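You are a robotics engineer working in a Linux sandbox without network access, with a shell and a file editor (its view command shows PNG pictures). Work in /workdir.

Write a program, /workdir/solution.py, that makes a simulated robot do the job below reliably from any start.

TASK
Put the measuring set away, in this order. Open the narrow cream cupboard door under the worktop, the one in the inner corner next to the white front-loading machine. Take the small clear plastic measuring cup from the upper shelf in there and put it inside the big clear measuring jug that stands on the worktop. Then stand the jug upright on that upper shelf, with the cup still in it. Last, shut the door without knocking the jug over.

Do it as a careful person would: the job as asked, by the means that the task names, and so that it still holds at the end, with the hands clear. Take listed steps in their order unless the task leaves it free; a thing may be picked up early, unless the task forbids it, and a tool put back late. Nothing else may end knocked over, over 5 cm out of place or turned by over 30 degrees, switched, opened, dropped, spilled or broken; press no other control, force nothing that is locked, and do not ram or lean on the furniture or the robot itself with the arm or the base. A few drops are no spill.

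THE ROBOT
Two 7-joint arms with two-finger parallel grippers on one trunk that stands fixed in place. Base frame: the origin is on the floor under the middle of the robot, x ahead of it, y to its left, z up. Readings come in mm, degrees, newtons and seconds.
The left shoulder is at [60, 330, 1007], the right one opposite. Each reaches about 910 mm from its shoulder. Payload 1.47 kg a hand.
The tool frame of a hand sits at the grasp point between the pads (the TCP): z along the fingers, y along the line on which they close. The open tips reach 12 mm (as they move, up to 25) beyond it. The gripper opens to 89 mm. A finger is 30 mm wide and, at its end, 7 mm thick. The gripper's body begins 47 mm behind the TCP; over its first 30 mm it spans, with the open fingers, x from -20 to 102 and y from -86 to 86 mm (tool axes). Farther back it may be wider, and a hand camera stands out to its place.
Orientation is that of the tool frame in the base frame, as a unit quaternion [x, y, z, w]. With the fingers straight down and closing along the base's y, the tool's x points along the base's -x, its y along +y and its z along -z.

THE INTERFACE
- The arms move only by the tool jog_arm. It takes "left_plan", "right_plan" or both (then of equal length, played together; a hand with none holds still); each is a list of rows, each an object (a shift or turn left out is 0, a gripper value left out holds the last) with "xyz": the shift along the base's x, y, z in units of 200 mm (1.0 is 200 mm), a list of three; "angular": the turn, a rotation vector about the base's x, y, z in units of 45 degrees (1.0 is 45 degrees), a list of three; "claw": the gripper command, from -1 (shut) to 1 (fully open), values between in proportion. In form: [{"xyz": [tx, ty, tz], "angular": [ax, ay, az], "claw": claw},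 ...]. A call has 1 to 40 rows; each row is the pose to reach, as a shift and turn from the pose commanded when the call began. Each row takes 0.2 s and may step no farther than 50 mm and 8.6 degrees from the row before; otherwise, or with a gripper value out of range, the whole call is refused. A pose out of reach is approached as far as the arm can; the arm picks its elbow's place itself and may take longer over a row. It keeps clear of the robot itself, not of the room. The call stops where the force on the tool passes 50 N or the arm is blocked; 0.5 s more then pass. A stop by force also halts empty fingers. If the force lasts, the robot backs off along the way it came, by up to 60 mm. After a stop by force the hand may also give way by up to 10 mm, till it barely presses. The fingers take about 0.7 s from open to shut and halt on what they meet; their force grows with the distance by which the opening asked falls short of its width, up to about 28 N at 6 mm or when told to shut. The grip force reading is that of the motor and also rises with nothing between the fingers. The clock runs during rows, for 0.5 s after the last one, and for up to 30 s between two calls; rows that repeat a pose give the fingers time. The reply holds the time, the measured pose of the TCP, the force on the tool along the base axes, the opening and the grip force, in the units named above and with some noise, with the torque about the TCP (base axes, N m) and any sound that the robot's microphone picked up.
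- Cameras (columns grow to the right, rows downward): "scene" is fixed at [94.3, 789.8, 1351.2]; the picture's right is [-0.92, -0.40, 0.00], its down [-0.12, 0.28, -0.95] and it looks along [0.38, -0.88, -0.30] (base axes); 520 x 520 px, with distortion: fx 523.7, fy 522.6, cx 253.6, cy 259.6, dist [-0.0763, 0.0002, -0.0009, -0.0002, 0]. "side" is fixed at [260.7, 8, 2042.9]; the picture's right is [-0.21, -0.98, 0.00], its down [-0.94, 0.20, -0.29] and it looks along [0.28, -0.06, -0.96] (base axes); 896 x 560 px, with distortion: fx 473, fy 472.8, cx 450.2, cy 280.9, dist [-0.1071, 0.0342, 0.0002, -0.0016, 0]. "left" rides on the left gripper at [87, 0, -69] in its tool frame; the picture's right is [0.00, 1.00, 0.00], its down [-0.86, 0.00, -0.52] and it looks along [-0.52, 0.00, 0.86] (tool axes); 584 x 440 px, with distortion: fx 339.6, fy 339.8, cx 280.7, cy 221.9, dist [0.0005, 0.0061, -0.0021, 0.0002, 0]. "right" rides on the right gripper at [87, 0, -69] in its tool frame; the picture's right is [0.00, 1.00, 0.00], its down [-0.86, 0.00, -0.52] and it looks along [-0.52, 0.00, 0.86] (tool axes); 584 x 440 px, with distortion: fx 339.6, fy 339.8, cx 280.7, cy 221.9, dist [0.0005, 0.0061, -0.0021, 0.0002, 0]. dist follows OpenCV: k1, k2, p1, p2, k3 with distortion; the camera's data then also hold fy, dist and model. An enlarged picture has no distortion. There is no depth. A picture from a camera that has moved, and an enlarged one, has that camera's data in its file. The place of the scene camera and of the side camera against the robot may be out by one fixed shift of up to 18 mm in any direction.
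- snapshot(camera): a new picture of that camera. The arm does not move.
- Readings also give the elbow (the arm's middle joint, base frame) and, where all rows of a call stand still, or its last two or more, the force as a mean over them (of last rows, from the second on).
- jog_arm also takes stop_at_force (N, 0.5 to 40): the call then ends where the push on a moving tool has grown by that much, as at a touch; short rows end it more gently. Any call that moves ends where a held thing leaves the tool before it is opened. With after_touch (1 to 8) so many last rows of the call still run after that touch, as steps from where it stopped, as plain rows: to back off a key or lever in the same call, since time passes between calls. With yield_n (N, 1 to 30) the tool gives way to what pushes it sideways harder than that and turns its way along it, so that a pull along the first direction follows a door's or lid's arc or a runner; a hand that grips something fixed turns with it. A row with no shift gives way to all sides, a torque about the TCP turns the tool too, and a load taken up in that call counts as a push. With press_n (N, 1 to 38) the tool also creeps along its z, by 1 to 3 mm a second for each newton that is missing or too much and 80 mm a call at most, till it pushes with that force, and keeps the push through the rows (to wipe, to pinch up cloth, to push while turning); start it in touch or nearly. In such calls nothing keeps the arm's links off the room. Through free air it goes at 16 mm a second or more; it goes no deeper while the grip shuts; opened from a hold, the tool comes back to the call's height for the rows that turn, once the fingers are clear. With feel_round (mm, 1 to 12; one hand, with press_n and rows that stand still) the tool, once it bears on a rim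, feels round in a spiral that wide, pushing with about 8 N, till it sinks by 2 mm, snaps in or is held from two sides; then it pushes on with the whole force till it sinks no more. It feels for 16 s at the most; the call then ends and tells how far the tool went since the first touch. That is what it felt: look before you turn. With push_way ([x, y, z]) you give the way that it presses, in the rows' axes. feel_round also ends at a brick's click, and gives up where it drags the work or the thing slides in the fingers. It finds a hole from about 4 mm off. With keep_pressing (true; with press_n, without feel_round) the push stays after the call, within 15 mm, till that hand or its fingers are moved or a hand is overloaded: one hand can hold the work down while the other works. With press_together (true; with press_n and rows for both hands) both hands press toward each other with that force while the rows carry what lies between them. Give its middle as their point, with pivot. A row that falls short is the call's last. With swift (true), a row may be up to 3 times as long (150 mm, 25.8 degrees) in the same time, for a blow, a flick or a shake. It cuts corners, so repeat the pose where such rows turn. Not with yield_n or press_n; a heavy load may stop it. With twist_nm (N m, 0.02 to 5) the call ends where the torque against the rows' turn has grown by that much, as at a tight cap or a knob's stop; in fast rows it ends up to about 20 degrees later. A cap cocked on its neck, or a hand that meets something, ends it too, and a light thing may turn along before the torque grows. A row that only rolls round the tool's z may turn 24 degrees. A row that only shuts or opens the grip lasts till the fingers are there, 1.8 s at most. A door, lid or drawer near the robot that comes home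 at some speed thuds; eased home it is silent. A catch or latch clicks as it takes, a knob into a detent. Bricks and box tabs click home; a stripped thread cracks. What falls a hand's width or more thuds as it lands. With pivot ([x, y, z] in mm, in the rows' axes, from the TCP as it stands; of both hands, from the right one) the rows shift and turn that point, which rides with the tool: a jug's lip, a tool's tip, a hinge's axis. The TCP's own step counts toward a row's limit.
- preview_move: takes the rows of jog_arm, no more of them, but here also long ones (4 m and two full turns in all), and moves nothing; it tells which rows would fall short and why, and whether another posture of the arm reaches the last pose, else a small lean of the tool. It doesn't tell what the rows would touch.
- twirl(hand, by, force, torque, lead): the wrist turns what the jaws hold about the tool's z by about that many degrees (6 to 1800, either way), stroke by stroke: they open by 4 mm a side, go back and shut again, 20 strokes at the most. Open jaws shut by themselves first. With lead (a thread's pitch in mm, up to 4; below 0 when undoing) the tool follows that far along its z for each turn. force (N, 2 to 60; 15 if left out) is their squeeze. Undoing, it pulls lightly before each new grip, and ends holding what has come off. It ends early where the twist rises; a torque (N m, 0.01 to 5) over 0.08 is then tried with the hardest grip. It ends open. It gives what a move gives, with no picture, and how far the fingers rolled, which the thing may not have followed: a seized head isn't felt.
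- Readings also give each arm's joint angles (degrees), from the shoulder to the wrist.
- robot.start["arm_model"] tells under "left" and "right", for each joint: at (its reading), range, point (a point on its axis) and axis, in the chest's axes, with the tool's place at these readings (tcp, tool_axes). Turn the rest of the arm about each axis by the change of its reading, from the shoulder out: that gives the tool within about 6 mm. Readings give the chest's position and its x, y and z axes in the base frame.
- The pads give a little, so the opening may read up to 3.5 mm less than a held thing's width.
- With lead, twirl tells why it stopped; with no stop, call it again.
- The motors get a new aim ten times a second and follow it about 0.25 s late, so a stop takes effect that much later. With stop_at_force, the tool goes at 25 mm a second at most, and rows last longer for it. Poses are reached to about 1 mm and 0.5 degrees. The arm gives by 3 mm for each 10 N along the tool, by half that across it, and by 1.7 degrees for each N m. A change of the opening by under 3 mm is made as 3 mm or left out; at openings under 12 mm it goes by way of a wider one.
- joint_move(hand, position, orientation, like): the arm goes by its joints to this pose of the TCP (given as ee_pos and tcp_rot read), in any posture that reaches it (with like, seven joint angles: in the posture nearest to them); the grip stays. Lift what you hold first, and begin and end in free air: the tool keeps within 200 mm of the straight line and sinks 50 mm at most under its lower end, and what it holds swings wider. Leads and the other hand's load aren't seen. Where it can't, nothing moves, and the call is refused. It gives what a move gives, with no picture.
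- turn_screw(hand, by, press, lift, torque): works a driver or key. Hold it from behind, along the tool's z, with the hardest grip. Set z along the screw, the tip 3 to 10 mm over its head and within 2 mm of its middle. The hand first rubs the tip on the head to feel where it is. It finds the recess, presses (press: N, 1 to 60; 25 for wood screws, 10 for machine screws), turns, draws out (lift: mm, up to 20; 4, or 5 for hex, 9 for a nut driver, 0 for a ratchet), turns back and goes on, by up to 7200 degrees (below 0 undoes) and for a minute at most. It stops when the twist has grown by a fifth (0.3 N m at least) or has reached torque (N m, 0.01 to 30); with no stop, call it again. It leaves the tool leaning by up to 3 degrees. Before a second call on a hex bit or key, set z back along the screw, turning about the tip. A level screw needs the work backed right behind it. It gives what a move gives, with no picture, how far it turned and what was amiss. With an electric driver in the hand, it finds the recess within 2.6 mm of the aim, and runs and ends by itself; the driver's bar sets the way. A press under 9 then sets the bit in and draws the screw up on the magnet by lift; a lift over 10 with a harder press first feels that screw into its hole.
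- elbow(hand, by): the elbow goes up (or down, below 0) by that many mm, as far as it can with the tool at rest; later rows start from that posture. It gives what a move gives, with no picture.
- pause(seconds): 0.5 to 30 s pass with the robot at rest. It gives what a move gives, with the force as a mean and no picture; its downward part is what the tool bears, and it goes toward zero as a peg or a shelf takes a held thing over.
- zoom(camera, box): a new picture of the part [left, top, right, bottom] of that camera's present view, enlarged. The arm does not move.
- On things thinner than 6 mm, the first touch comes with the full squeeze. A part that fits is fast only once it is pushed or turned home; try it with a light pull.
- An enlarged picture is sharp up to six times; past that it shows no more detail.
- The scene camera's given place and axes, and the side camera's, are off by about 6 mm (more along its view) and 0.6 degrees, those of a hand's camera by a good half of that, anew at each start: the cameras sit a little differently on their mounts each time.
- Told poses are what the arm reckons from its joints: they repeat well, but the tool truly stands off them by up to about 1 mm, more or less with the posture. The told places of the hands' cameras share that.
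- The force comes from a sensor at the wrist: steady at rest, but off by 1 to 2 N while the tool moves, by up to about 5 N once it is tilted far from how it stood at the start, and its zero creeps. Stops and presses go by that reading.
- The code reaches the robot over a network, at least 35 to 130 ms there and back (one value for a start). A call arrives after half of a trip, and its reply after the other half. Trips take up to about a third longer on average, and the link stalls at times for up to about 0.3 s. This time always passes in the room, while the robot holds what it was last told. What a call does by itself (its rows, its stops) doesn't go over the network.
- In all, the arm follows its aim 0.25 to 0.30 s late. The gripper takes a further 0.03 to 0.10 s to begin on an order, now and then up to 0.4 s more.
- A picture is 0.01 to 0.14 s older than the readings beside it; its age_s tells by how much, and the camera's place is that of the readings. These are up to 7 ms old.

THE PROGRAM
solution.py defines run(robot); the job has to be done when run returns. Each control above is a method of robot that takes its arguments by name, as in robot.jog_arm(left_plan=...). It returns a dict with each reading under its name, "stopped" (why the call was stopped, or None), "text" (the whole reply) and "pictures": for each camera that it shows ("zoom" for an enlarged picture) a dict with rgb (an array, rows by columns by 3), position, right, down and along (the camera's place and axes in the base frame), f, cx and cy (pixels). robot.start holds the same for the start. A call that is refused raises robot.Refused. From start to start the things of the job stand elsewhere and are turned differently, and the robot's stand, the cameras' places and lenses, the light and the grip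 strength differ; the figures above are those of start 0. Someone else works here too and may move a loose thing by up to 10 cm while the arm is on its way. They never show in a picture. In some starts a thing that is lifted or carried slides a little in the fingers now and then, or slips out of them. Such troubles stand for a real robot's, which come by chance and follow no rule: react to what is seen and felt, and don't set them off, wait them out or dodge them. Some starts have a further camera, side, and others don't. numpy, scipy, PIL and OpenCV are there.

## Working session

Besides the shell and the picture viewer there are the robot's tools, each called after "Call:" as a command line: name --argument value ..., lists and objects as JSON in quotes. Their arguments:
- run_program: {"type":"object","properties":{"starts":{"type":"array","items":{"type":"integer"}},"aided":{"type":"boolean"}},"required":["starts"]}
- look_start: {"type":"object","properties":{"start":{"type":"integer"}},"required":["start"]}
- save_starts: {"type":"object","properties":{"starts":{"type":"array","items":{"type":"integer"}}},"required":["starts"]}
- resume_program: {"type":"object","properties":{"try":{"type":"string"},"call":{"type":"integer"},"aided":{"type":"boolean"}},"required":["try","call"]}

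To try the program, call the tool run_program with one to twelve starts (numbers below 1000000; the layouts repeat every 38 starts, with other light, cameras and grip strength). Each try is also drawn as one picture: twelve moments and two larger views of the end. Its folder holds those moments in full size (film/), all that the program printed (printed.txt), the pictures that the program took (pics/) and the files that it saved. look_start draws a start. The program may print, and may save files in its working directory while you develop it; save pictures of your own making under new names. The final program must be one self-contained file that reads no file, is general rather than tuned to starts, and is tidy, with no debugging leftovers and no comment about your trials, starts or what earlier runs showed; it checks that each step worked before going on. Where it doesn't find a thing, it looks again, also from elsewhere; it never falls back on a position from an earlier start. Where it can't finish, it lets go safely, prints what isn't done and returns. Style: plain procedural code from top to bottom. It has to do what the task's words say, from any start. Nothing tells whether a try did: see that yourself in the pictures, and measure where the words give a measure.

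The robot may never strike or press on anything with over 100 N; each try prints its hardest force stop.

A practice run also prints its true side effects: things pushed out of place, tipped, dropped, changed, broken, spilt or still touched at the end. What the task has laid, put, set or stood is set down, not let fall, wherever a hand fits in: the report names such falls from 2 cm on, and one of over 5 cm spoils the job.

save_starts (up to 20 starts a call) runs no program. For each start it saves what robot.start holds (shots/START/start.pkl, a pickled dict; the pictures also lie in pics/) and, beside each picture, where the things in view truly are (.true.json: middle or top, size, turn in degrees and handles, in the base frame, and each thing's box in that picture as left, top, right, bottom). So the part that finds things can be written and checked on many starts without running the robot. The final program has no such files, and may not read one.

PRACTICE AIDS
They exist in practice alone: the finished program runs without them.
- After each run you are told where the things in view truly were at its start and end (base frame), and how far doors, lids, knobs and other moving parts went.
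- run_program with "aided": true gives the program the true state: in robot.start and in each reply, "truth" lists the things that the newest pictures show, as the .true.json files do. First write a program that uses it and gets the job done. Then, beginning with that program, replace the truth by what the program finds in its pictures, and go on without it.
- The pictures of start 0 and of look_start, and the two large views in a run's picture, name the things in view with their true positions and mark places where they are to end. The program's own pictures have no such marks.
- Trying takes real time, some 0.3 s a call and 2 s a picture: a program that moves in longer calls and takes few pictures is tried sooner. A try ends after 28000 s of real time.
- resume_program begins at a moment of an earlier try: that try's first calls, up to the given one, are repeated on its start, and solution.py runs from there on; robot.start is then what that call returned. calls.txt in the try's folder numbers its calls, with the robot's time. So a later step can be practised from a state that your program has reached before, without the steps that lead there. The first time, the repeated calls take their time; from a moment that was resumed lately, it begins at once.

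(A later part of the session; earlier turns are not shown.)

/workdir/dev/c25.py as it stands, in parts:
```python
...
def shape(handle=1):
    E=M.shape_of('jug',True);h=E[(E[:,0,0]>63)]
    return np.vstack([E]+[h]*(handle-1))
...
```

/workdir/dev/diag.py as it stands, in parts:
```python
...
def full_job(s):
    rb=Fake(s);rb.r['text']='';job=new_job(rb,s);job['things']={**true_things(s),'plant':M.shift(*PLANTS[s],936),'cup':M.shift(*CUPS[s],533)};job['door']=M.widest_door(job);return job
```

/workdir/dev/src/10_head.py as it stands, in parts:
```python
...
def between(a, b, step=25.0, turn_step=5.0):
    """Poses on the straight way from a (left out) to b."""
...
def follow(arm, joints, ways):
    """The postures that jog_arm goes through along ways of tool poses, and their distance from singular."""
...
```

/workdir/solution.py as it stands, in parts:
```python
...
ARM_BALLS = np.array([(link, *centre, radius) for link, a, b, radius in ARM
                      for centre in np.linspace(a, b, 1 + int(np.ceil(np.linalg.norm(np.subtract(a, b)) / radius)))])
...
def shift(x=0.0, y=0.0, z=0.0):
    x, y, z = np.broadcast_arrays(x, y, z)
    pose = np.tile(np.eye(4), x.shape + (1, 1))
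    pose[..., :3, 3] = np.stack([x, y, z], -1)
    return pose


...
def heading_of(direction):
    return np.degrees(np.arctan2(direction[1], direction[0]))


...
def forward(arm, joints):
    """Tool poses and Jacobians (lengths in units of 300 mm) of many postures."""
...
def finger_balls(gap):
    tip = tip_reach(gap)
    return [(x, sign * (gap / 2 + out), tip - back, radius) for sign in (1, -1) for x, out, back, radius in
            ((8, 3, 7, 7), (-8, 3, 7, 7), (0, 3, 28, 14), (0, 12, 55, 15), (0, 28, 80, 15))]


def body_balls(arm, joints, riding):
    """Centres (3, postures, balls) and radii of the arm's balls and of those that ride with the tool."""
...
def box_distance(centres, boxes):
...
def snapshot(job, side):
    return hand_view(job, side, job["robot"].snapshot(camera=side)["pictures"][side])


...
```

```bash
cd /workdir/dev && md5sum ../solution.py main.py && grep -n "" ../runs/054_start171/printed.txt | sed -n '/>> cover_and_draw/,/<< nest_cup/p' | cut -c1-260 | head -90; grep "refine_room\|fit_room" ../runs/054_start171/printed.txt; ls ../runs/054_start171 | head -80 | tr '\n' ' '
```

```text
46e568ed7577d357deb5f344f0640a38  ../solution.py
6790b99473080d67b8dab0d1cf9bf32e  main.py
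114:>> cover_and_draw right
115:  [47] snapshot {'camera': 'right'}
116:   FIT[47] fit_grasp  [-69.1  -2.9  86. ] yaw 5 tilt 70 q 0.54 share 0.78 
117:  [48] jog_arm {'right_plan': 2} t 143.9 p [ -21.8 -482.4 1066.1] F [-0.7  0.1 -1.3] gap 21.7  
118:  [49] snapshot {'camera': 'right'}
119:  [50] jog_arm {'right_plan': 3} t 145.2 p [ -21.7 -481.7 1066.1] F [-0.9  0.4 -1.2] gap 21.7  
120:  [51] snapshot {'camera': 'right'}
121:  [52] jog_arm {'right_plan': 2} t 146.3 p [ -22.3 -482.4 1065.5] F [-0.8  0.4 -1.2] gap 21.7  
122:   FIT[52] fit_grasp  [-69.9  -2.9  85.7] yaw 4 tilt 70 q 0.51 share 0.78 
123:   GRASP[47] moved 11 error 3 sure True true pads [94.53 -0.27 41.5 ] pitch -21
124:   options right cover_task None 5.1
125:  [53] snapshot {'camera': 'right'}
126:   FIT[53] fit_grasp  [-68.48  -2.8   84.33] yaw 5 tilt 69 q 0.57 share 0.78 
127:   GRASP[53] moved 2 error 4 sure True true pads [94.53 -0.27 41.5 ] pitch -21
128:   options right cover_task (270, 11) 4.8
129:  [54] jog_arm {'right_plan': 4} t 162.1 p [ -49.19 -471.71 1074.2 ] F [-1.06  0.07 -1.3 ] gap 21.7  
130:   route right 270 ([15, 30, 15], 1716) 3.6
131:  [55] jog_arm {'right_plan': 34} t 173.1 p [-281.58 -365.05 1025.1 ] F [-0.71  0.85 -1.3 ] gap 21.7  
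132:  [56] snapshot {'camera': 'right'}
133:   FIT[56] fit_grasp  [-70.6   -0.68  84.36] yaw 0 tilt 66 q 0.35 share 0.80 
134:   GRASP[56] moved 0 error 3 sure True true pads [94.25 -0.54 41.15] pitch -20
135:  [57] elbow {'hand': 'right', 'by': np.float64(-102.5944309070253)} t 176.1 p [-282.01 -365.33 1025.2 ] F [-0.63  1.06 -1.4 ] gap 21.7  
136:  [58] jog_arm {'right_plan': 15} t 179.7 p [-169.56 -268.36  749.6 ] F [-0.42  0.28 -0.6 ] gap 21.7  
137:  [59] snapshot {'camera': 'right'}
138:   FIT[59] fit_grasp  [-65.86  -2.06  85.18] yaw 4 tilt 72 q 0.53 share 0.79 
139:   GRASP[59] moved 8 error 4 sure True true pads [94.59 -0.04 41.23] pitch -16
140:  [60] elbow {'hand': 'right', 'by': np.float64(-21.296401601769503)} t 181.9 p [-169.84 -268.08  750.1 ] F [-0.14  0.14 -0.7 ] gap 21.7  
141:  [61] jog_arm {'right_plan': 7} t 184.0 p [ -59.55 -276.6   772.8 ] F [ 0.14 -0.14 -0.5 ] gap 21.7  
142:  [62] snapshot {'camera': 'right'}
143:   FIT[62] fit_grasp  [-65.5   -2.23  86.69] yaw 5 tilt 73 q 0.56 share 0.79 
144:   GRASP[62] moved 2 error 4 sure True true pads [94.83 -0.86 41.17] pitch -16
145:  [63] elbow {'hand': 'right', 'by': np.float64(13.379603160595252)} t 186.5 p [ -59.76 -276.53  772.4 ] F [-0.14 -0.14 -0.5 ] gap 21.7  
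146:   options right cover_task (67, 11) 4.8
147:  [64] jog_arm {'right_plan': 4} t 192.7 p [ -84.48 -262.35  743.6 ] F [-0.   -0.42 -0.4 ] gap 21.7  
148:   route right 67 ([11], 109) 2.6
149:  [65] jog_arm {'right_plan': 5} t 196.8 p [ -71.75 -300.34  780.2 ] F [ 0.21 -0.92  0.1 ] gap 21.7  
150:  [66] snapshot {'camera': 'right'}
151:   FIT[66] fit_grasp  [-65.47  -2.35  86.67] yaw 5 tilt 73 q 0.55 share 0.79 
152:   GRASP[66] moved 0 error 4 sure True true pads [94.89  0.12 41.6 ] pitch -16
153:  [67] jog_arm {'right_plan': 29, 'stop_at_force': 8} t 212.1 p [ 246.44 -265.87  726.  ] F [-0.35  0.35 -1.3 ] gap 21.7  
154:  [68] snapshot {'camera': 'right'}
155:   DRAW ran True jug | true [ 354.48 -286.14] z 622.0 yaw 169 tilt 170 cup | true [ 388.28 -311.01] z 533.0  tilt 0 held z 709.0
156:  [69] jog_arm {'right_plan': 18, 'stop_at_force': 5} t 216.4 p [ 251.25 -262.2   656.4 ] F [-0.14  0.57 -0.8 ] gap 21.7  
157:  [70] snapshot {'camera': 'right'}
158:   DRAW ran True jug | true [ 352.38 -279.68] z 539.0 yaw 170 tilt 176 cup | true [ 377.69 -300.38] z 531.0  tilt 6 held z 617.0
159:  [71] jog_arm {'right_plan': 22, 'stop_at_force': 8} t 217.6 p [ 250.25 -268.42  655.8 ] F [-0.28  0.42 -1.1 ] gap 21.7 STOP stopped in row 3 (right hand): the arm was blocked (forearm on something outside); the commanded pose is now the measured one 
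160:  [72] snapshot {'camera': 'right'}
161:   DRAW ran False jug | true [ 350.22 -287.61] z 538.0 yaw 169 tilt 176 cup | true [ 378.39 -302.5 ] z 532.0  tilt 3 held z 616.0
162:  [73] jog_arm {'right_plan': 10, 'stop_at_force': 8} t 220.2 p [ 245.22 -272.87  677.2 ] F [-0.21  0.64 -1.1 ] gap 21.7 STOP stopped in row 7 (right hand): the arm was blocked (forearm on something outside); the commanded pose is now the measured one 
163:  [74] snapshot {'camera': 'right'}
164:   DRAW ran False jug | true [ 345.24 -292.65] z 557.0 yaw 169 tilt 175 cup | true [ 377.69 -300.38] z 532.0  tilt 4 held z 637.0
165:<< cover_and_draw None
166:>> set_aside right
167:  [75] snapshot {'camera': 'right'}
168:   FIT[75] fit_grasp  [-65.14  -2.4   86.34] yaw 5 tilt 73 q 0.62 share 0.80 
169:   GRASP[75] moved 1 error 4 sure True true pads [94.7  -0.4  41.57] pitch -16
170:   options right worktop_task (266, 30) 0.3
171:  [76] jog_arm {'right_plan': 5} t 223.4 p [ 202.9  -250.95  663.6 ] F [ 0.    0.14 -0.6 ] gap 21.7  
172:   route right 266 None 7.4
173:   route right 266 None 7.3
174:<< set_aside False
175:<< draw_cup_near True
176:<< fetch_cup True
177:>> set_aside right
178:  [77] snapshot {'camera': 'right'}
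179:   FIT[77] fit_grasp  [-65.07  -2.64  86.76] yaw 5 tilt 73 q 0.57 share 0.79 
180:   GRASP[77] moved 0 error 4 sure True true pads [95.06  0.16 41.19] pitch -16
181:   options right worktop_task (307, 30) 0.3
182:   route right 307 None 6.2
183:   route right 307 None 6.2
184:<< set_aside False
185:>> set_aside right
186:  [78] snapshot {'camera': 'right'}
187:   FIT[78] fit_grasp  [-65.05  -2.64  86.74] yaw 5 tilt 73 q 0.58 share 0.79 
188:   GRASP[78] moved 0 error 4 sure True true pads [95.06  0.16 41.19] pitch -16
189:   options right worktop_task (336, 30) 0.3
190:  [79] jog_arm {'right_plan': 2} t 254.4 p [ 206.02 -246.14  671.4 ] F [ 0.    0.14 -1.1 ] gap 21.7  
191:   route right 336 None 6.3
192:   route right 336 None 7.0
193:<< set_aside False
194:  [80] jog_arm {'right_plan': 21, 'stop_at_force': 7} t 269.4 p [ 205.53 -246.5   639.4 ] F [-0.71 -0.14  1.7 ] gap 21.7 STOP stopped in row 9 (right hand): the force on the tool changed by as much as was asked; the commanded pose now lies on the row's lin
195:  [81] jog_arm {'right_plan': 1} t 270.6 p [ 205.53 -246.5   639.4 ] F [-0.14  0.42  0.8 ] gap 47.9  
196:>> lose_hold right
197:<< lose_hold None
198:  [82] jog_arm {'right_plan': 4} t 272.2 p [ 205.46 -246.99  671.2 ] F [-0.35  0.64  1.  ] gap 47.9  
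199:>> search jug 533.0 0
200:   options left look_task (561, 83) 0.3
201:   options right look_task (540, 94) 0.3
202:  [83] jog_arm {'right_plan': 4} t 274.2 p [ 181.46 -261.17  660.  ] F [-0.14  0.28  1.1 ] gap 47.9  
203:   route right 540 ([15], 668) 1.1
   FIT[0] fit_room  [829.3  46.3   0. ] yaw -45 tilt 0 q 1.48 share 0.67 
   FIT[9] refine_room  [0.8 6.5 0. ] yaw 0 tilt 0 q 1.49 share 0.94 
calls.txt f000.jpg f005.jpg f006.jpg f009.jpg f027.jpg f028.jpg f033.jpg f034.jpg f041.jpg f045.jpg f047.jpg f052.jpg f053.jpg f056.jpg f059.jpg f062.jpg f066.jpg f075.jpg f077.jpg f078.jpg f088.jpg f089.jpg f094.jpg f095.jpg f101.jpg f102.jpg f106.jpg f107.jpg f110.jpg f111.jpg f118.jpg f119.jpg f121.jpg f122.jpg film film.png job006_open_door.pkl job022_nest_cup.pkl job028_fetch_cup.pkl job046_cover_and_draw.pkl pics printed.txt solution.py w000_fit_room.pkl w005_fit_standing.pkl w006_fit_standing.pkl w009_refine_room.pkl w027_fit_standing.pkl w028_fit_standing.pkl w033_fit_standing.pkl w034_fit_standing.pkl w041_fit_standing.pkl w045_fit_standing.pkl w047_fit_grasp.pkl w052_fit_grasp.pkl w053_fit_grasp.pkl w056_fit_grasp.pkl w059_fit_grasp.pkl w062_fit_grasp.pkl w066_fit_grasp.pkl w075_fit_grasp.pkl w077_fit_grasp.pkl w078_fit_grasp.pkl w088_fit_standing.pkl w089_fit_standing.pkl w094_fit_standing.pkl w095_fit_standing.pkl w101_fit_standing.pkl w102_fit_standing.pkl w106_fit_standing.pkl w107_fit_standing.pkl w110_fit_standing.pkl w111_fit_standing.pkl w118_fit_standing.pkl w119_fit_standing.pkl w121_fit_standing.pkl w122_fit_standing.pkl 
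```

View /workdir/runs/054_start171/film.png

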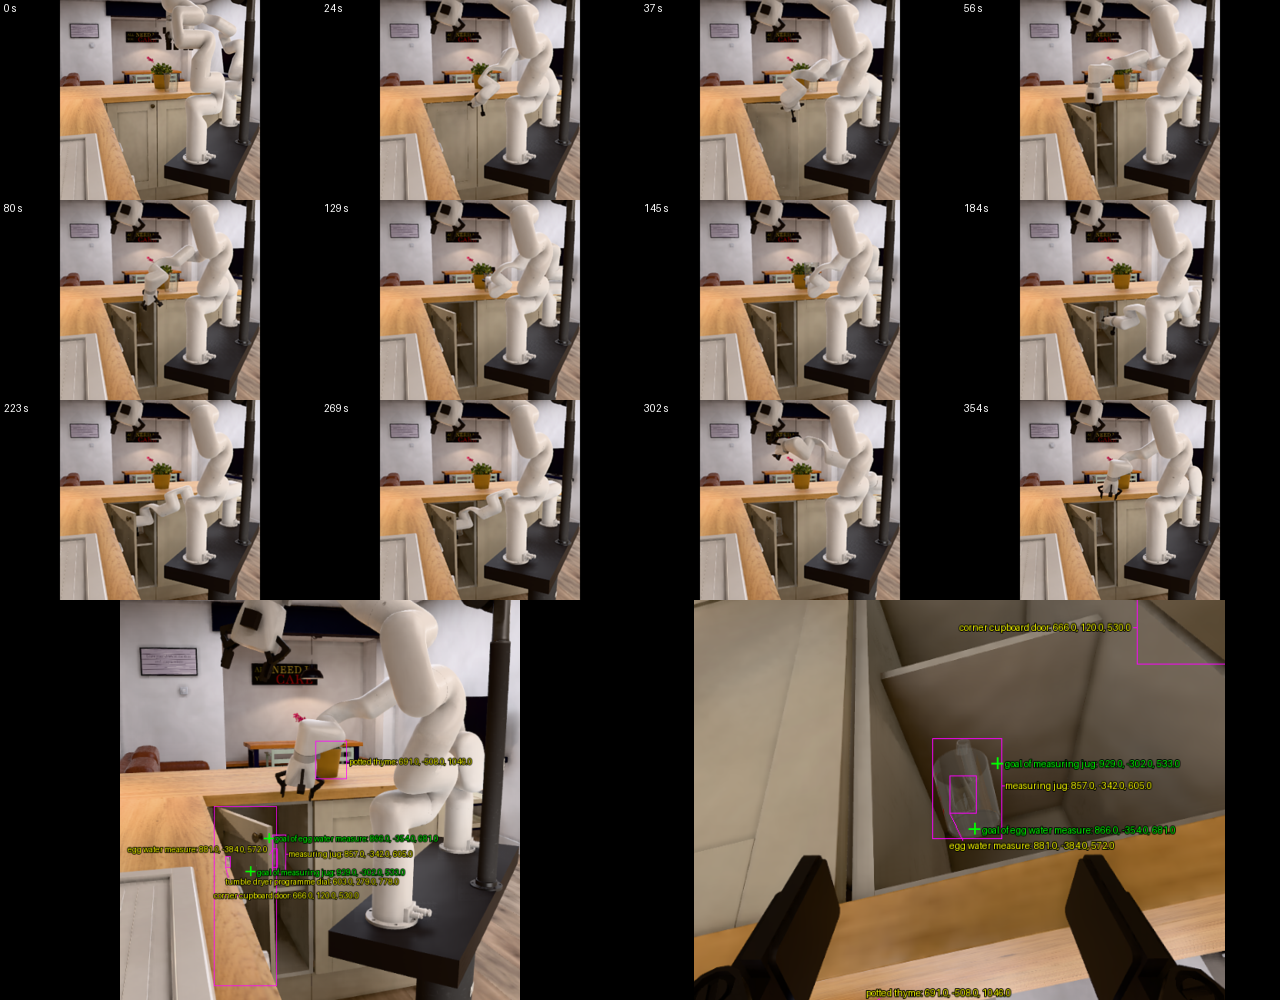

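```bash
cd /workdir && cat > dev/probe4.py <<'EOF'
def run(robot):
    r = robot.start
    for k in ("stopped", "right_ee_pos", "right_tcp_rot", "right_force", "right_joint angles", "right_elbow"):
        print(k, r.get(k))
    robot.snapshot(camera="scene")
    robot.zoom(camera="scene", box=[130, 220, 330, 420])
    try:
        robot.zoom(camera="side", box=[350, 40, 700, 260])
    except robot.Refused as e:
        print(e)
EOF
cp dev/probe4.py solution.py; sed -n 65,75p runs/054_start171/calls.txt
```

```text
65 196.8 s jog_arm
66 196.9 s snapshot
67 212.1 s jog_arm
68 212.2 s snapshot
69 216.4 s jog_arm
70 216.5 s snapshot
71 217.6 s jog_arm
72 217.7 s snapshot
73 220.2 s jog_arm
74 220.2 s snapshot
75 220.2 s snapshot
```

Call:
resume_program --try "054_start171" --call 69 --aided true

```text
start 171: the program ran to its end; ended at 217 s after 3 calls; force stops 0; side effects: measuring jug tipped; measuring jug is still touched; picture: runs/055_start171/film.png
truly, at the start (base frame, mm): corner cupboard door middle [710.0, -84.0, 530.0], turned to 0.0 degrees (shut 0.0, open 72.0); measuring jug middle [523.0, -353.0, 1008.0], turned 120.0 degrees
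truly, at the end (base frame, mm): corner cupboard door middle [666.0, 120.0, 530.0], turned to 69.6 degrees (shut 0.0, open 72.0); egg water measure middle [890.0, -429.0, 572.0], turned -132.0 degrees; measuring jug middle [878.0, -384.0, 617.0], turned 125.0 degrees; potted thyme middle [691.0, -508.0, 1046.0], turned -135.0 degrees
truly, parts that move: corner cupboard door turns from 0 (shut) to 72 (open) degrees: 0 at the start, 0 to 69.6 on the way, 69.6 at the end; tumble dryer start button slides from 0 (shut) to 2 (open) mm: -0 at the start, -0 to -0 on the way, -0 at the end; tumble dryer power button slides from 0 (shut) to 2 (open) mm: -0 at the start, -0 to -0 on the way, -0 at the end; tumble dryer programme dial turns from 0 (shut) to 300 (open) degrees: -0 at the start, -0 to -0 on the way, -0 at the end; tumble dryer door turns from 0 (shut) to 100 (open) degrees: 0 at the start, 0 to 0 on the way, 0 at the end
stopped None
right_ee_pos [827.4, -312.6, 656.3]
right_tcp_rot [0.369, 0.726, -0.257, 0.521]
right_force [0.3, 0.5, -0.8]
right_joint angles [33.0, 107.5, -69.9, 36.7, -4.1, 44.3, -71.4]
right_elbow [317.1, -222.0, 902.1]
```

Call:
resume_program --try "054_start171" --call 71 --aided true

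```text
start 171: the program ran to its end; ended at 218 s after 3 calls; force stops 0; side effects: measuring jug tipped; measuring jug is still touched; picture: runs/056_start171/film.png
truly, at the start (base frame, mm): corner cupboard door middle [710.0, -84.0, 530.0], turned to 0.0 degrees (shut 0.0, open 72.0); measuring jug middle [523.0, -353.0, 1008.0], turned 120.0 degrees
truly, at the end (base frame, mm): corner cupboard door middle [666.0, 120.0, 530.0], turned to 69.6 degrees (shut 0.0, open 72.0); egg water measure middle [889.0, -431.0, 571.0], turned -132.0 degrees; measuring jug middle [871.0, -388.0, 616.0], turned 124.0 degrees; potted thyme middle [691.0, -508.0, 1046.0], turned -135.0 degrees
truly, parts that move: corner cupboard door turns from 0 (shut) to 72 (open) degrees: 0 at the start, 0 to 69.6 on the way, 69.6 at the end
stopped stopped in row 3 (right hand): the arm was blocked (forearm on something outside); the commanded pose is now the measured one
right_ee_pos [822.2, -316.3, 655.6]
right_tcp_rot [0.374, 0.725, -0.264, 0.515]
right_force [0.1, 0.5, -1.1]
right_joint angles [34.3, 106.9, -69.1, 39.1, -3.8, 44.3, -71.9]
right_elbow [315.1, -216.0, 904.1]
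```

Call:
resume_program --try "054_start171" --call 73 --aided true

```text
start 171: the program ran to its end; ended at 228 s after 3 calls; force stops 0; side effects: measuring jug tipped; measuring jug is still touched; picture: runs/057_start171/film.png
truly, at the start (base frame, mm): corner cupboard door middle [710.0, -84.0, 530.0], turned to 0.0 degrees (shut 0.0, open 72.0); measuring jug middle [523.0, -353.0, 1008.0], turned 120.0 degrees
truly, at the end (base frame, mm): corner cupboard door middle [666.0, 120.0, 530.0], turned to 69.6 degrees (shut 0.0, open 72.0); egg water measure middle [823.0, -288.0, 553.0], turned -180.0 degrees; measuring jug middle [781.0, -258.0, 701.0], turned 127.0 degrees; tumble dryer start button middle [768.0, 126.0, 762.0], slid to -0.0 (shut 0.0, open 2.0); tumble dryer power button middle [725.0, 168.0, 762.0], slid to -0.0 (shut 0.0, open 2.0); potted thyme middle [691.0, -508.0, 1046.0], turned -135.0 degrees
truly, parts that move: corner cupboard door turns from 0 (shut) to 72 (open) degrees: 0 at the start, 0 to 69.6 on the way, 69.6 at the end; tumble dryer start button slides from 0 (shut) to 2 (open) mm: -0 at the start, -0 to -0 on the way, -0 at the end; tumble dryer power button slides from 0 (shut) to 2 (open) mm: -0 at the start, -0 to -0 on the way, -0 at the end
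stopped None
right_ee_pos [727.2, -185.7, 731.6]
right_tcp_rot [0.349, 0.737, -0.253, 0.52]
right_force [0.1, 0.1, -1.3]
right_joint angles [69.3, 92.2, -65.2, 79.9, -2.2, 38.0, -74.7]
right_elbow [208.1, -74.0, 974.1]
```

```bash
cd /workdir && cp /tmp/main_045.py solution.py && md5sum solution.py
```

```text
46e568ed7577d357deb5f344f0640a38  solution.py
```

```bash
cd /workdir/dev && md5sum ../solution.py && cat > t44.py <<'EOF'
from diag import *
import pickle
np.set_printoptions(precision=1,suppress=True,linewidth=200)
job=full_job(19);job['random']=np.random.default_rng(0);job['sure']={}
est=pickle.load(open('../runs/054_start171/job046_cover_and_draw.pkl','rb'))
print('true room',job['room'][:3,3],M.heading_of(job['room'][:,0]),'est',est['room'][:3,3],M.heading_of(est['room'][:,0]))
print('est in true',(np.linalg.inv(job['room'])@est['room']@M.shift(0,-369,750))[:3,3])
Q={'69':[33.0,107.5,-69.9,36.7,-4.1,44.3,-71.4],'71':[34.3,106.9,-69.1,39.1,-3.8,44.3,-71.9],'407':[40.6,106.4,-72.7,44.7,-17.0,50.8,-61.8],'408':[31.7,105.6,-64.6,35.9,-13.1,46.8,-68.1]}
riding=np.array(M.HAND+M.finger_balls(22))
for tag,J in (('true',job),('est',est)):
  for k,q in Q.items():
    c,r=M.body_balls(J['arms']['right'],np.array([q]),riding)
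    D=np.array([M.box_distance(c,[b])[0]-r for b in M.FURNITURE]);d=D.min(0);o=np.argsort(d)[:5]
    print(tag,k,'tool',M.forward(J['arms']['right'],np.array([q]))[0][0,:3,3],[(int(b),'L%d'%(M.ARM_BALLS[b,0] if b<len(M.ARM_BALLS) else 6),round(float(d[b]),1),'box',int(D[:,b].argmin()),c[:,0,b].round().tolist()) for b in o])
print(M.ARM_BALLS[14:])
EOF
python t44.py; python - <<'EOF'
import cv2,glob,numpy as np
fs=sorted(glob.glob('/workdir/runs/056_start171/pics/*_zoom.png'));print(fs)
ims=[cv2.imread(f) for f in fs];h=800
cv2.imwrite('/workdir/dev/m1.png',np.hstack([cv2.resize(i,(int(i.shape[1]*h/i.shape[0]),h)) for i in ims]))
EOF
```

```text
46e568ed7577d357deb5f344f0640a38  ../solution.py
true room [835.  50.   0.] -45.0 est [834.5  50.4   0. ] -44.90494650013778
est in true [   0.  -369.1  750. ]
true 69 tool [ 251.2 -262.2  655.7] [(30, 'L5', 3.3, 'box', 8, [8.0, -308.0, 736.0]), (26, 'L4', 4.6, 'box', 8, [-16.0, -330.0, 827.0]), (27, 'L4', 7.3, 'box', 8, [11.0, -308.0, 827.0]), (25, 'L4', 8.1, 'box', 6, [-43.0, -352.0, 827.0]), (29, 'L5', 11.1, 'box', 8, [21.0, -299.0, 768.0])]
true 71 tool [ 249.9 -268.1  655.2] [(30, 'L5', 3.0, 'box', 8, [6.0, -309.0, 737.0]), (26, 'L4', 5.7, 'box', 6, [-17.0, -330.0, 828.0]), (27, 'L4', 6.8, 'box', 8, [10.0, -309.0, 828.0]), (29, 'L5', 10.1, 'box', 8, [19.0, -300.0, 768.0]), (25, 'L4', 10.2, 'box', 6, [-45.0, -351.0, 829.0])]
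true 407 tool [ 242.  -263.4  723.6] [(30, 'L5', 19.6, 'box', 8, [-14.0, -300.0, 750.0]), (27, 'L4', 22.3, 'box', 0, [-31.0, -284.0, 838.0]), (28, 'L5', 26.9, 'box', 10, [-5.0, -268.0, 812.0]), (26, 'L4', 31.0, 'box', 0, [-55.0, -308.0, 838.0]), (29, 'L5', 32.0, 'box', 8, [-10.0, -284.0, 781.0])]
true 408 tool [ 255.7 -268.7  662.5] [(30, 'L5', 2.7, 'box', 8, [11.0, -308.0, 741.0]), (26, 'L4', 4.6, 'box', 8, [-13.0, -326.0, 833.0]), (25, 'L4', 6.4, 'box', 6, [-39.0, -349.0, 834.0]), (27, 'L4', 7.7, 'box', 10, [13.0, -304.0, 832.0]), (29, 'L5', 13.1, 'box', 8, [23.0, -297.0, 772.0])]
est 69 tool [ 251.3 -262.9  655.9] [(30, 'L5', 3.2, 'box', 8, [8.0, -308.0, 736.0]), (26, 'L4', 4.7, 'box', 8, [-16.0, -330.0, 827.0]), (27, 'L4', 7.3, 'box', 8, [11.0, -308.0, 827.0]), (25, 'L4', 8.3, 'box', 6, [-43.0, -352.0, 827.0]), (29, 'L5', 11.0, 'box', 8, [21.0, -299.0, 767.0])]
est 71 tool [ 250.  -268.8  655.3] [(30, 'L5', 2.9, 'box', 8, [7.0, -309.0, 737.0]), (26, 'L4', 5.7, 'box', 6, [-18.0, -330.0, 828.0]), (27, 'L4', 6.7, 'box', 8, [10.0, -309.0, 828.0]), (29, 'L5', 10.0, 'box', 8, [19.0, -300.0, 768.0]), (25, 'L4', 10.4, 'box', 6, [-45.0, -351.0, 829.0])]
est 407 tool [ 242.  -264.   723.7] [(30, 'L5', 19.5, 'box', 8, [-14.0, -300.0, 750.0]), (27, 'L4', 22.3, 'box', 0, [-31.0, -284.0, 838.0]), (28, 'L5', 27.0, 'box', 10, [-5.0, -268.0, 812.0]), (26, 'L4', 31.1, 'box', 0, [-55.0, -308.0, 838.0]), (29, 'L5', 31.8, 'box', 8, [-10.0, -284.0, 781.0])]
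est 408 tool [ 255.7 -269.3  662.6] [(30, 'L5', 2.6, 'box', 8, [11.0, -308.0, 740.0]), (26, 'L4', 4.6, 'box', 8, [-13.0, -326.0, 833.0]), (25, 'L4', 6.5, 'box', 6, [-39.0, -349.0, 834.0]), (27, 'L4', 7.7, 'box', 10, [13.0, -304.0, 832.0]), (29, 'L5', 12.9, 'box', 8, [23.0, -297.0, 772.0])]
[[   2.    52.    20.   293.    47. ]
 [   2.    52.   -25.   293.    47. ]
 [   3.    52.   -65.   293.    45. ]
 [   3.    34.7  -61.7  320.3   45. ]
 [   3.    17.3  -58.3  347.7   45. ]
 [   3.     0.   -55.   375.    45. ]
 [   3.   -10.   -25.   415.    43. ]
 [   3.   -25.     0.   405.    42. ]
 [   3.   -25.     0.   436.7   42. ]
 [   3.   -25.     0.   468.3   42. ]
 [   3.   -25.     0.   500.    42. ]
 [   4.   -25.   -28.   535.    36. ]
 [   4.   -25.   -43.   566.    36. ]
 [   4.   -25.   -58.   597.    36. ]
 [   5.   -25.   -45.   635.    41. ]
 [   5.   -25.   -10.   635.    41. ]
 [   5.   -25.    25.   635.    41. ]
 [   5.   -62.    10.   655.    42. ]
 [   5.  -101.     0.   625.    41. ]
 [   5.  -101.     0.   656.7   41. ]
 [   5.  -101.     0.   688.3   41. ]
 [   5.  -101.     0.   720.    41. ]]
['/workdir/runs/056_start171/pics/096_zoom.png', '/workdir/runs/056_start171/pics/097_zoom.png']
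```

View /workdir/dev/m1.png

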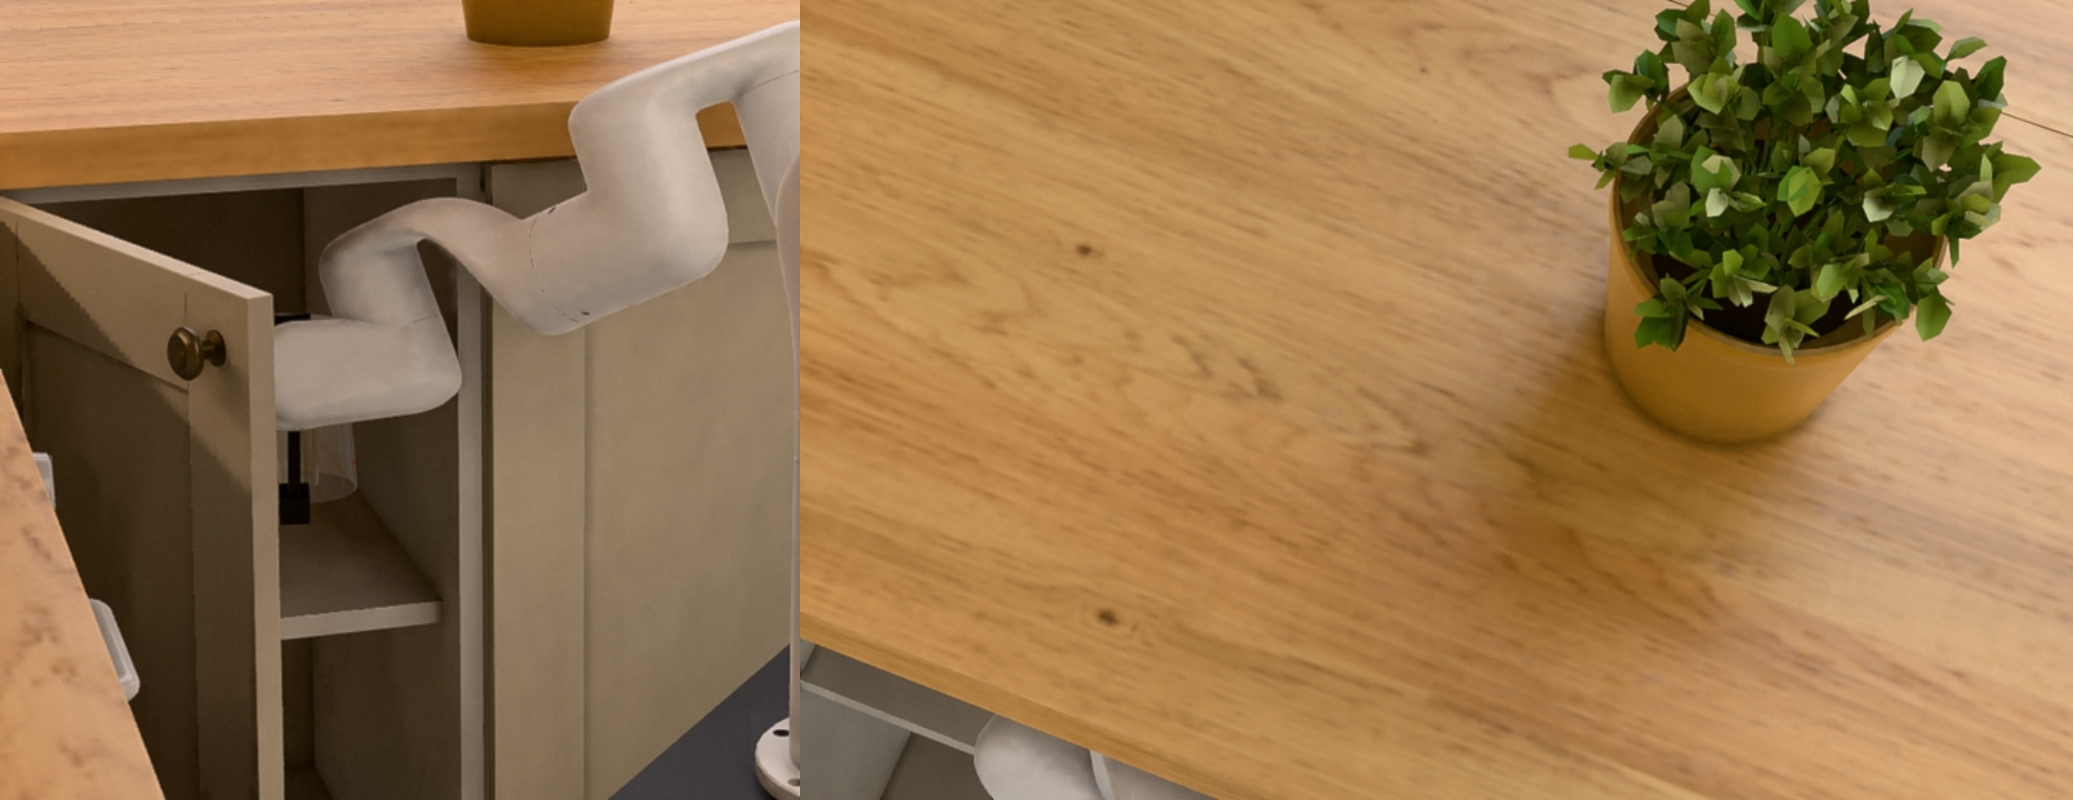

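```bash
cd /workdir/dev && cat > t45.py <<'EOF'
from diag import *
from scipy.spatial.transform import Rotation as R
np.set_printoptions(precision=1,suppress=True,linewidth=200)
job=full_job(19);arm=job['arms']['right']
riding=np.array(M.HAND+M.finger_balls(22))
def P(p,q):
    X=M.shift(*p);X[:3,:3]=R.from_quat(q).as_matrix();return job['base']@X
for q,a,b in (([33.0,107.5,-69.9,36.7,-4.1,44.3,-71.4],P([827.4,-312.6,656.3],[0.369,0.726,-0.257,0.521]),P([727.2,-185.7,661.6],[0.349,0.737,-0.253,0.52])),
              ([31.7,105.6,-64.6,35.9,-13.1,46.8,-68.1],P([825.9,-320.0,663.1],[0.37,0.715,-0.271,0.528]),P([729.4,-180.7,663.2],[0.34,0.732,-0.247,0.537]))):
    W=np.concatenate([a[None],M.between(a,b,4,1)])[:14]
    post,e=M.follow(arm,np.array(q),W[None])
    for X,j,ee in zip(W,post[0],e[0]):
        c,r=M.body_balls(arm,j[None],riding);d=M.box_distance(c,M.FURNITURE)[0]-r
        print(X[:3,3],j,'ease %.3f'%ee,d[24:31], c[:,0,30], c[:,0,27])
    print()
EOF
python t45.py; grep -n "options right cover_task\|cover_and_draw\|STOP" ../runs/043_start133/printed.txt | cut -c1-200
```

```text
[ 251.  -261.8  656.3] [ 33.  107.5 -69.9  36.7  -4.1  44.3 -71.4] ease 0.086 [32.9  8.4  4.9  7.7 20.6 11.5  3.7] [   8.1 -307.6  736.5] [  10.9 -308.1  827.8]
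[ 247.1 -261.3  656.4] [ 34.5 107.1 -69.6  38.9  -4.   43.6 -71.3] ease 0.099 [37.7 13.1  8.3  9.4 21.  11.9  5. ] [   4.2 -307.4  736.8] [   6.8 -307.3  828.1]
[ 243.2 -260.8  656.6] [ 35.9 106.8 -69.3  40.8  -3.9  43.  -71.2] ease 0.109 [42.3 17.6 11.1 11.3 21.4 12.5  6.6] [   0.4 -307.1  737.1] [   2.7 -306.5  828.4]
[ 239.3 -260.4  656.7] [ 37.2 106.5 -69.1  42.5  -3.8  42.4 -71.2] ease 0.118 [46.7 22.  13.9 13.5 21.8 13.4  8.5] [  -3.4 -306.9  737.4] [  -1.3 -305.9  828.7]
[ 235.4 -259.9  656.8] [ 38.3 106.2 -68.9  44.1  -3.7  42.  -71.1] ease 0.126 [51.1 26.3 16.9 15.8 22.2 14.6 10.5] [  -7.2 -306.6  737.7] [  -5.3 -305.2  829. ]
[ 231.4 -259.5  656.9] [ 39.4 106.  -68.6  45.5  -3.6  41.6 -71. ] ease 0.134 [55.4 30.5 19.9 17.7 22.8 15.9 12.8] [ -11.1 -306.4  738. ] [  -9.2 -304.6  829.3]
[ 227.5 -259.   657.1] [ 40.5 105.7 -68.4  46.9  -3.5  41.2 -71. ] ease 0.140 [59.6 34.7 23.  19.7 23.6 17.5 15.2] [ -14.9 -306.1  738.3] [ -13.2 -304.   829.6]
[ 223.6 -258.5  657.2] [ 41.5 105.5 -68.2  48.1  -3.5  40.9 -70.9] ease 0.146 [63.7 38.8 26.2 21.8 24.7 19.4 17.8] [ -18.7 -305.9  738.6] [ -17.1 -303.5  829.8]
[ 219.7 -258.1  657.3] [ 42.4 105.3 -68.   49.3  -3.4  40.6 -70.8] ease 0.152 [67.8 42.8 29.4 24.1 25.9 21.3 20.5] [ -22.5 -305.6  738.8] [ -21.  -302.9  830.1]
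[ 215.8 -257.6  657.5] [ 43.4 105.1 -67.9  50.4  -3.3  40.4 -70.8] ease 0.157 [71.9 46.8 32.7 26.6 27.3 23.5 23.4] [ -26.4 -305.3  739.1] [ -24.9 -302.4  830.4]
[ 211.9 -257.2  657.6] [ 44.3 104.9 -67.7  51.5  -3.3  40.2 -70.7] ease 0.162 [75.9 50.8 36.  29.2 29.  25.8 26.3] [ -30.2 -305.1  739.4] [ -28.8 -301.9  830.6]
[ 207.9 -256.7  657.7] [ 45.1 104.7 -67.5  52.5  -3.2  40.  -70.7] ease 0.166 [79.9 54.7 39.3 30.  30.7 28.3 29.3] [ -34.  -304.8  739.7] [ -32.7 -301.4  830.9]
[ 204.  -256.2  657.9] [ 46.  104.5 -67.3  53.4  -3.2  39.8 -70.6] ease 0.170 [83.9 58.6 41.1 30.4 32.7 30.8 32.4] [ -37.8 -304.6  739.9] [ -36.5 -300.9  831.2]
[ 200.1 -255.8  658. ] [ 46.8 104.3 -67.1  54.3  -3.1  39.7 -70.6] ease 0.174 [87.8 61.7 43.  31.1 34.8 33.5 34.9] [ -41.7 -304.3  740.2] [ -40.4 -300.5  831.4]

[ 255.2 -268.1  663.1] [ 32.  105.5 -64.6  36.4 -13.2  46.5 -68.1] ease 0.085 [29.1  7.2  5.3  7.3 24.3 13.2  2.9] [  10.4 -308.   741. ] [  12.3 -303.5  832.2]
[ 251.3 -267.4  663.1] [ 33.4 105.  -64.4  38.6 -13.2  45.7 -67.8] ease 0.098 [33.7 11.8  9.4  7.7 24.9 13.6  3.9] [   6.8 -307.8  741.4] [   8.3 -302.4  832.6]
[ 247.4 -266.7  663.1] [ 34.7 104.6 -64.2  40.5 -13.2  45.1 -67.6] ease 0.108 [38.1 16.2 13.4  8.5 25.5 14.1  5.3] [   3.1 -307.6  741.8] [   4.4 -301.5  832.9]
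[ 243.6 -266.   663.1] [ 35.9 104.3 -64.   42.1 -13.2  44.5 -67.3] ease 0.117 [42.4 20.4 16.4  9.7 26.  14.9  6.9] [  -0.6 -307.3  742.2] [   0.5 -300.6  833.2]
[ 239.7 -265.2  663.1] [ 37.  103.9 -63.9  43.7 -13.2  44.  -67.1] ease 0.125 [46.6 24.5 19.2 11.1 26.5 15.9  8.7] [  -4.3 -307.1  742.5] [  -3.3 -299.8  833.5]
[ 235.8 -264.5  663.1] [ 38.1 103.6 -63.7  45.1 -13.2  43.5 -66.9] ease 0.132 [50.7 28.6 22.  12.8 27.2 17.2 10.7] [  -8.  -306.9  742.8] [  -7.2 -299.   833.8]
[ 231.9 -263.8  663.1] [ 39.1 103.3 -63.6  46.4 -13.2  43.1 -66.7] ease 0.139 [54.7 32.6 24.9 14.8 28.  18.6 12.9] [ -11.7 -306.7  743.1] [ -11.  -298.3  834. ]
[ 228.1 -263.1  663.1] [ 40.  103.1 -63.4  47.6 -13.2  42.8 -66.5] ease 0.145 [58.7 36.5 27.3 17.  28.9 20.2 15.3] [ -15.4 -306.4  743.4] [ -14.8 -297.6  834.3]
[ 224.2 -262.4  663.1] [ 40.9 102.8 -63.3  48.8 -13.2  42.4 -66.3] ease 0.150 [62.7 40.4 28.4 19.3 30.1 22.  17.8] [ -19.1 -306.2  743.6] [ -18.7 -297.   834.5]
[ 220.3 -261.7  663.1] [ 41.8 102.6 -63.2  49.9 -13.2  42.2 -66.2] ease 0.155 [66.6 43.5 29.6 21.8 31.3 24.  20.4] [ -22.8 -306.   743.9] [ -22.5 -296.3  834.7]
[ 216.4 -261.   663.1] [ 42.7 102.4 -63.1  50.9 -13.2  41.9 -66. ] ease 0.160 [70.5 46.  31.1 24.4 32.2 26.1 23.2] [ -26.5 -305.7  744.2] [ -26.3 -295.7  834.9]
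[ 212.5 -260.3  663.1] [ 43.5 102.1 -62.9  51.9 -13.2  41.6 -65.8] ease 0.164 [74.2 48.5 32.7 25.4 33.3 28.4 26. ] [ -30.2 -305.5  744.4] [ -30.  -295.1  835.1]
[ 208.7 -259.6  663.1] [ 44.3 101.9 -62.8  52.8 -13.2  41.4 -65.7] ease 0.169 [77.1 51.2 34.5 25.8 34.6 30.7 28.9] [ -33.9 -305.3  744.6] [ -33.8 -294.5  835.3]
[ 204.8 -258.9  663.1] [ 45.1 101.7 -62.7  53.7 -13.2  41.2 -65.5] ease 0.172 [80.1 53.9 36.5 26.4 36.  33.2 31.9] [ -37.6 -305.   744.9] [ -37.6 -294.   835.5]

74:   options right cover_task None 0.9
75:   options right cover_task None 2.4
76:   options right cover_task None 3.4
79:   options right cover_task None 0.6
80:   options right cover_task None 3.8
81:   options right cover_task None 4.2
82:   options right cover_task (63, 12) 4.5
135:>> cover_and_draw right
145:   options right cover_task None 3.2
149:   options right cover_task None 3.4
150:<< cover_and_draw None
166:  [82] jog_arm {'right_plan': 20, 'stop_at_force': 7} t 208.7 p [ -41.97 -386.03 1008.7 ] F [1.27 0.28 0.4 ] gap 21.7 STOP stopped in row 18 (right hand): the force on the tool changed by as much 
179:   options right cover_task None 0.5
180:   options right cover_task None 2.2
181:   options right cover_task None 3.2
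184:   options right cover_task None 0.5
185:   options right cover_task None 3.3
186:   options right cover_task None 3.3
187:   options right cover_task (981, 15) 3.8
229:>> cover_and_draw right
239:   options right cover_task None 0.6
243:   options right cover_task None 0.6
244:<< cover_and_draw None
274:  [139] jog_arm {'right_plan': 36} t 335.0 p [ -48.64 -535.35 1041.8 ] F [1.77 0.49 0.8 ] gap 0.0 STOP stopped in row 30 (right hand): the held thing left the tool; the commanded pose is now the m
```

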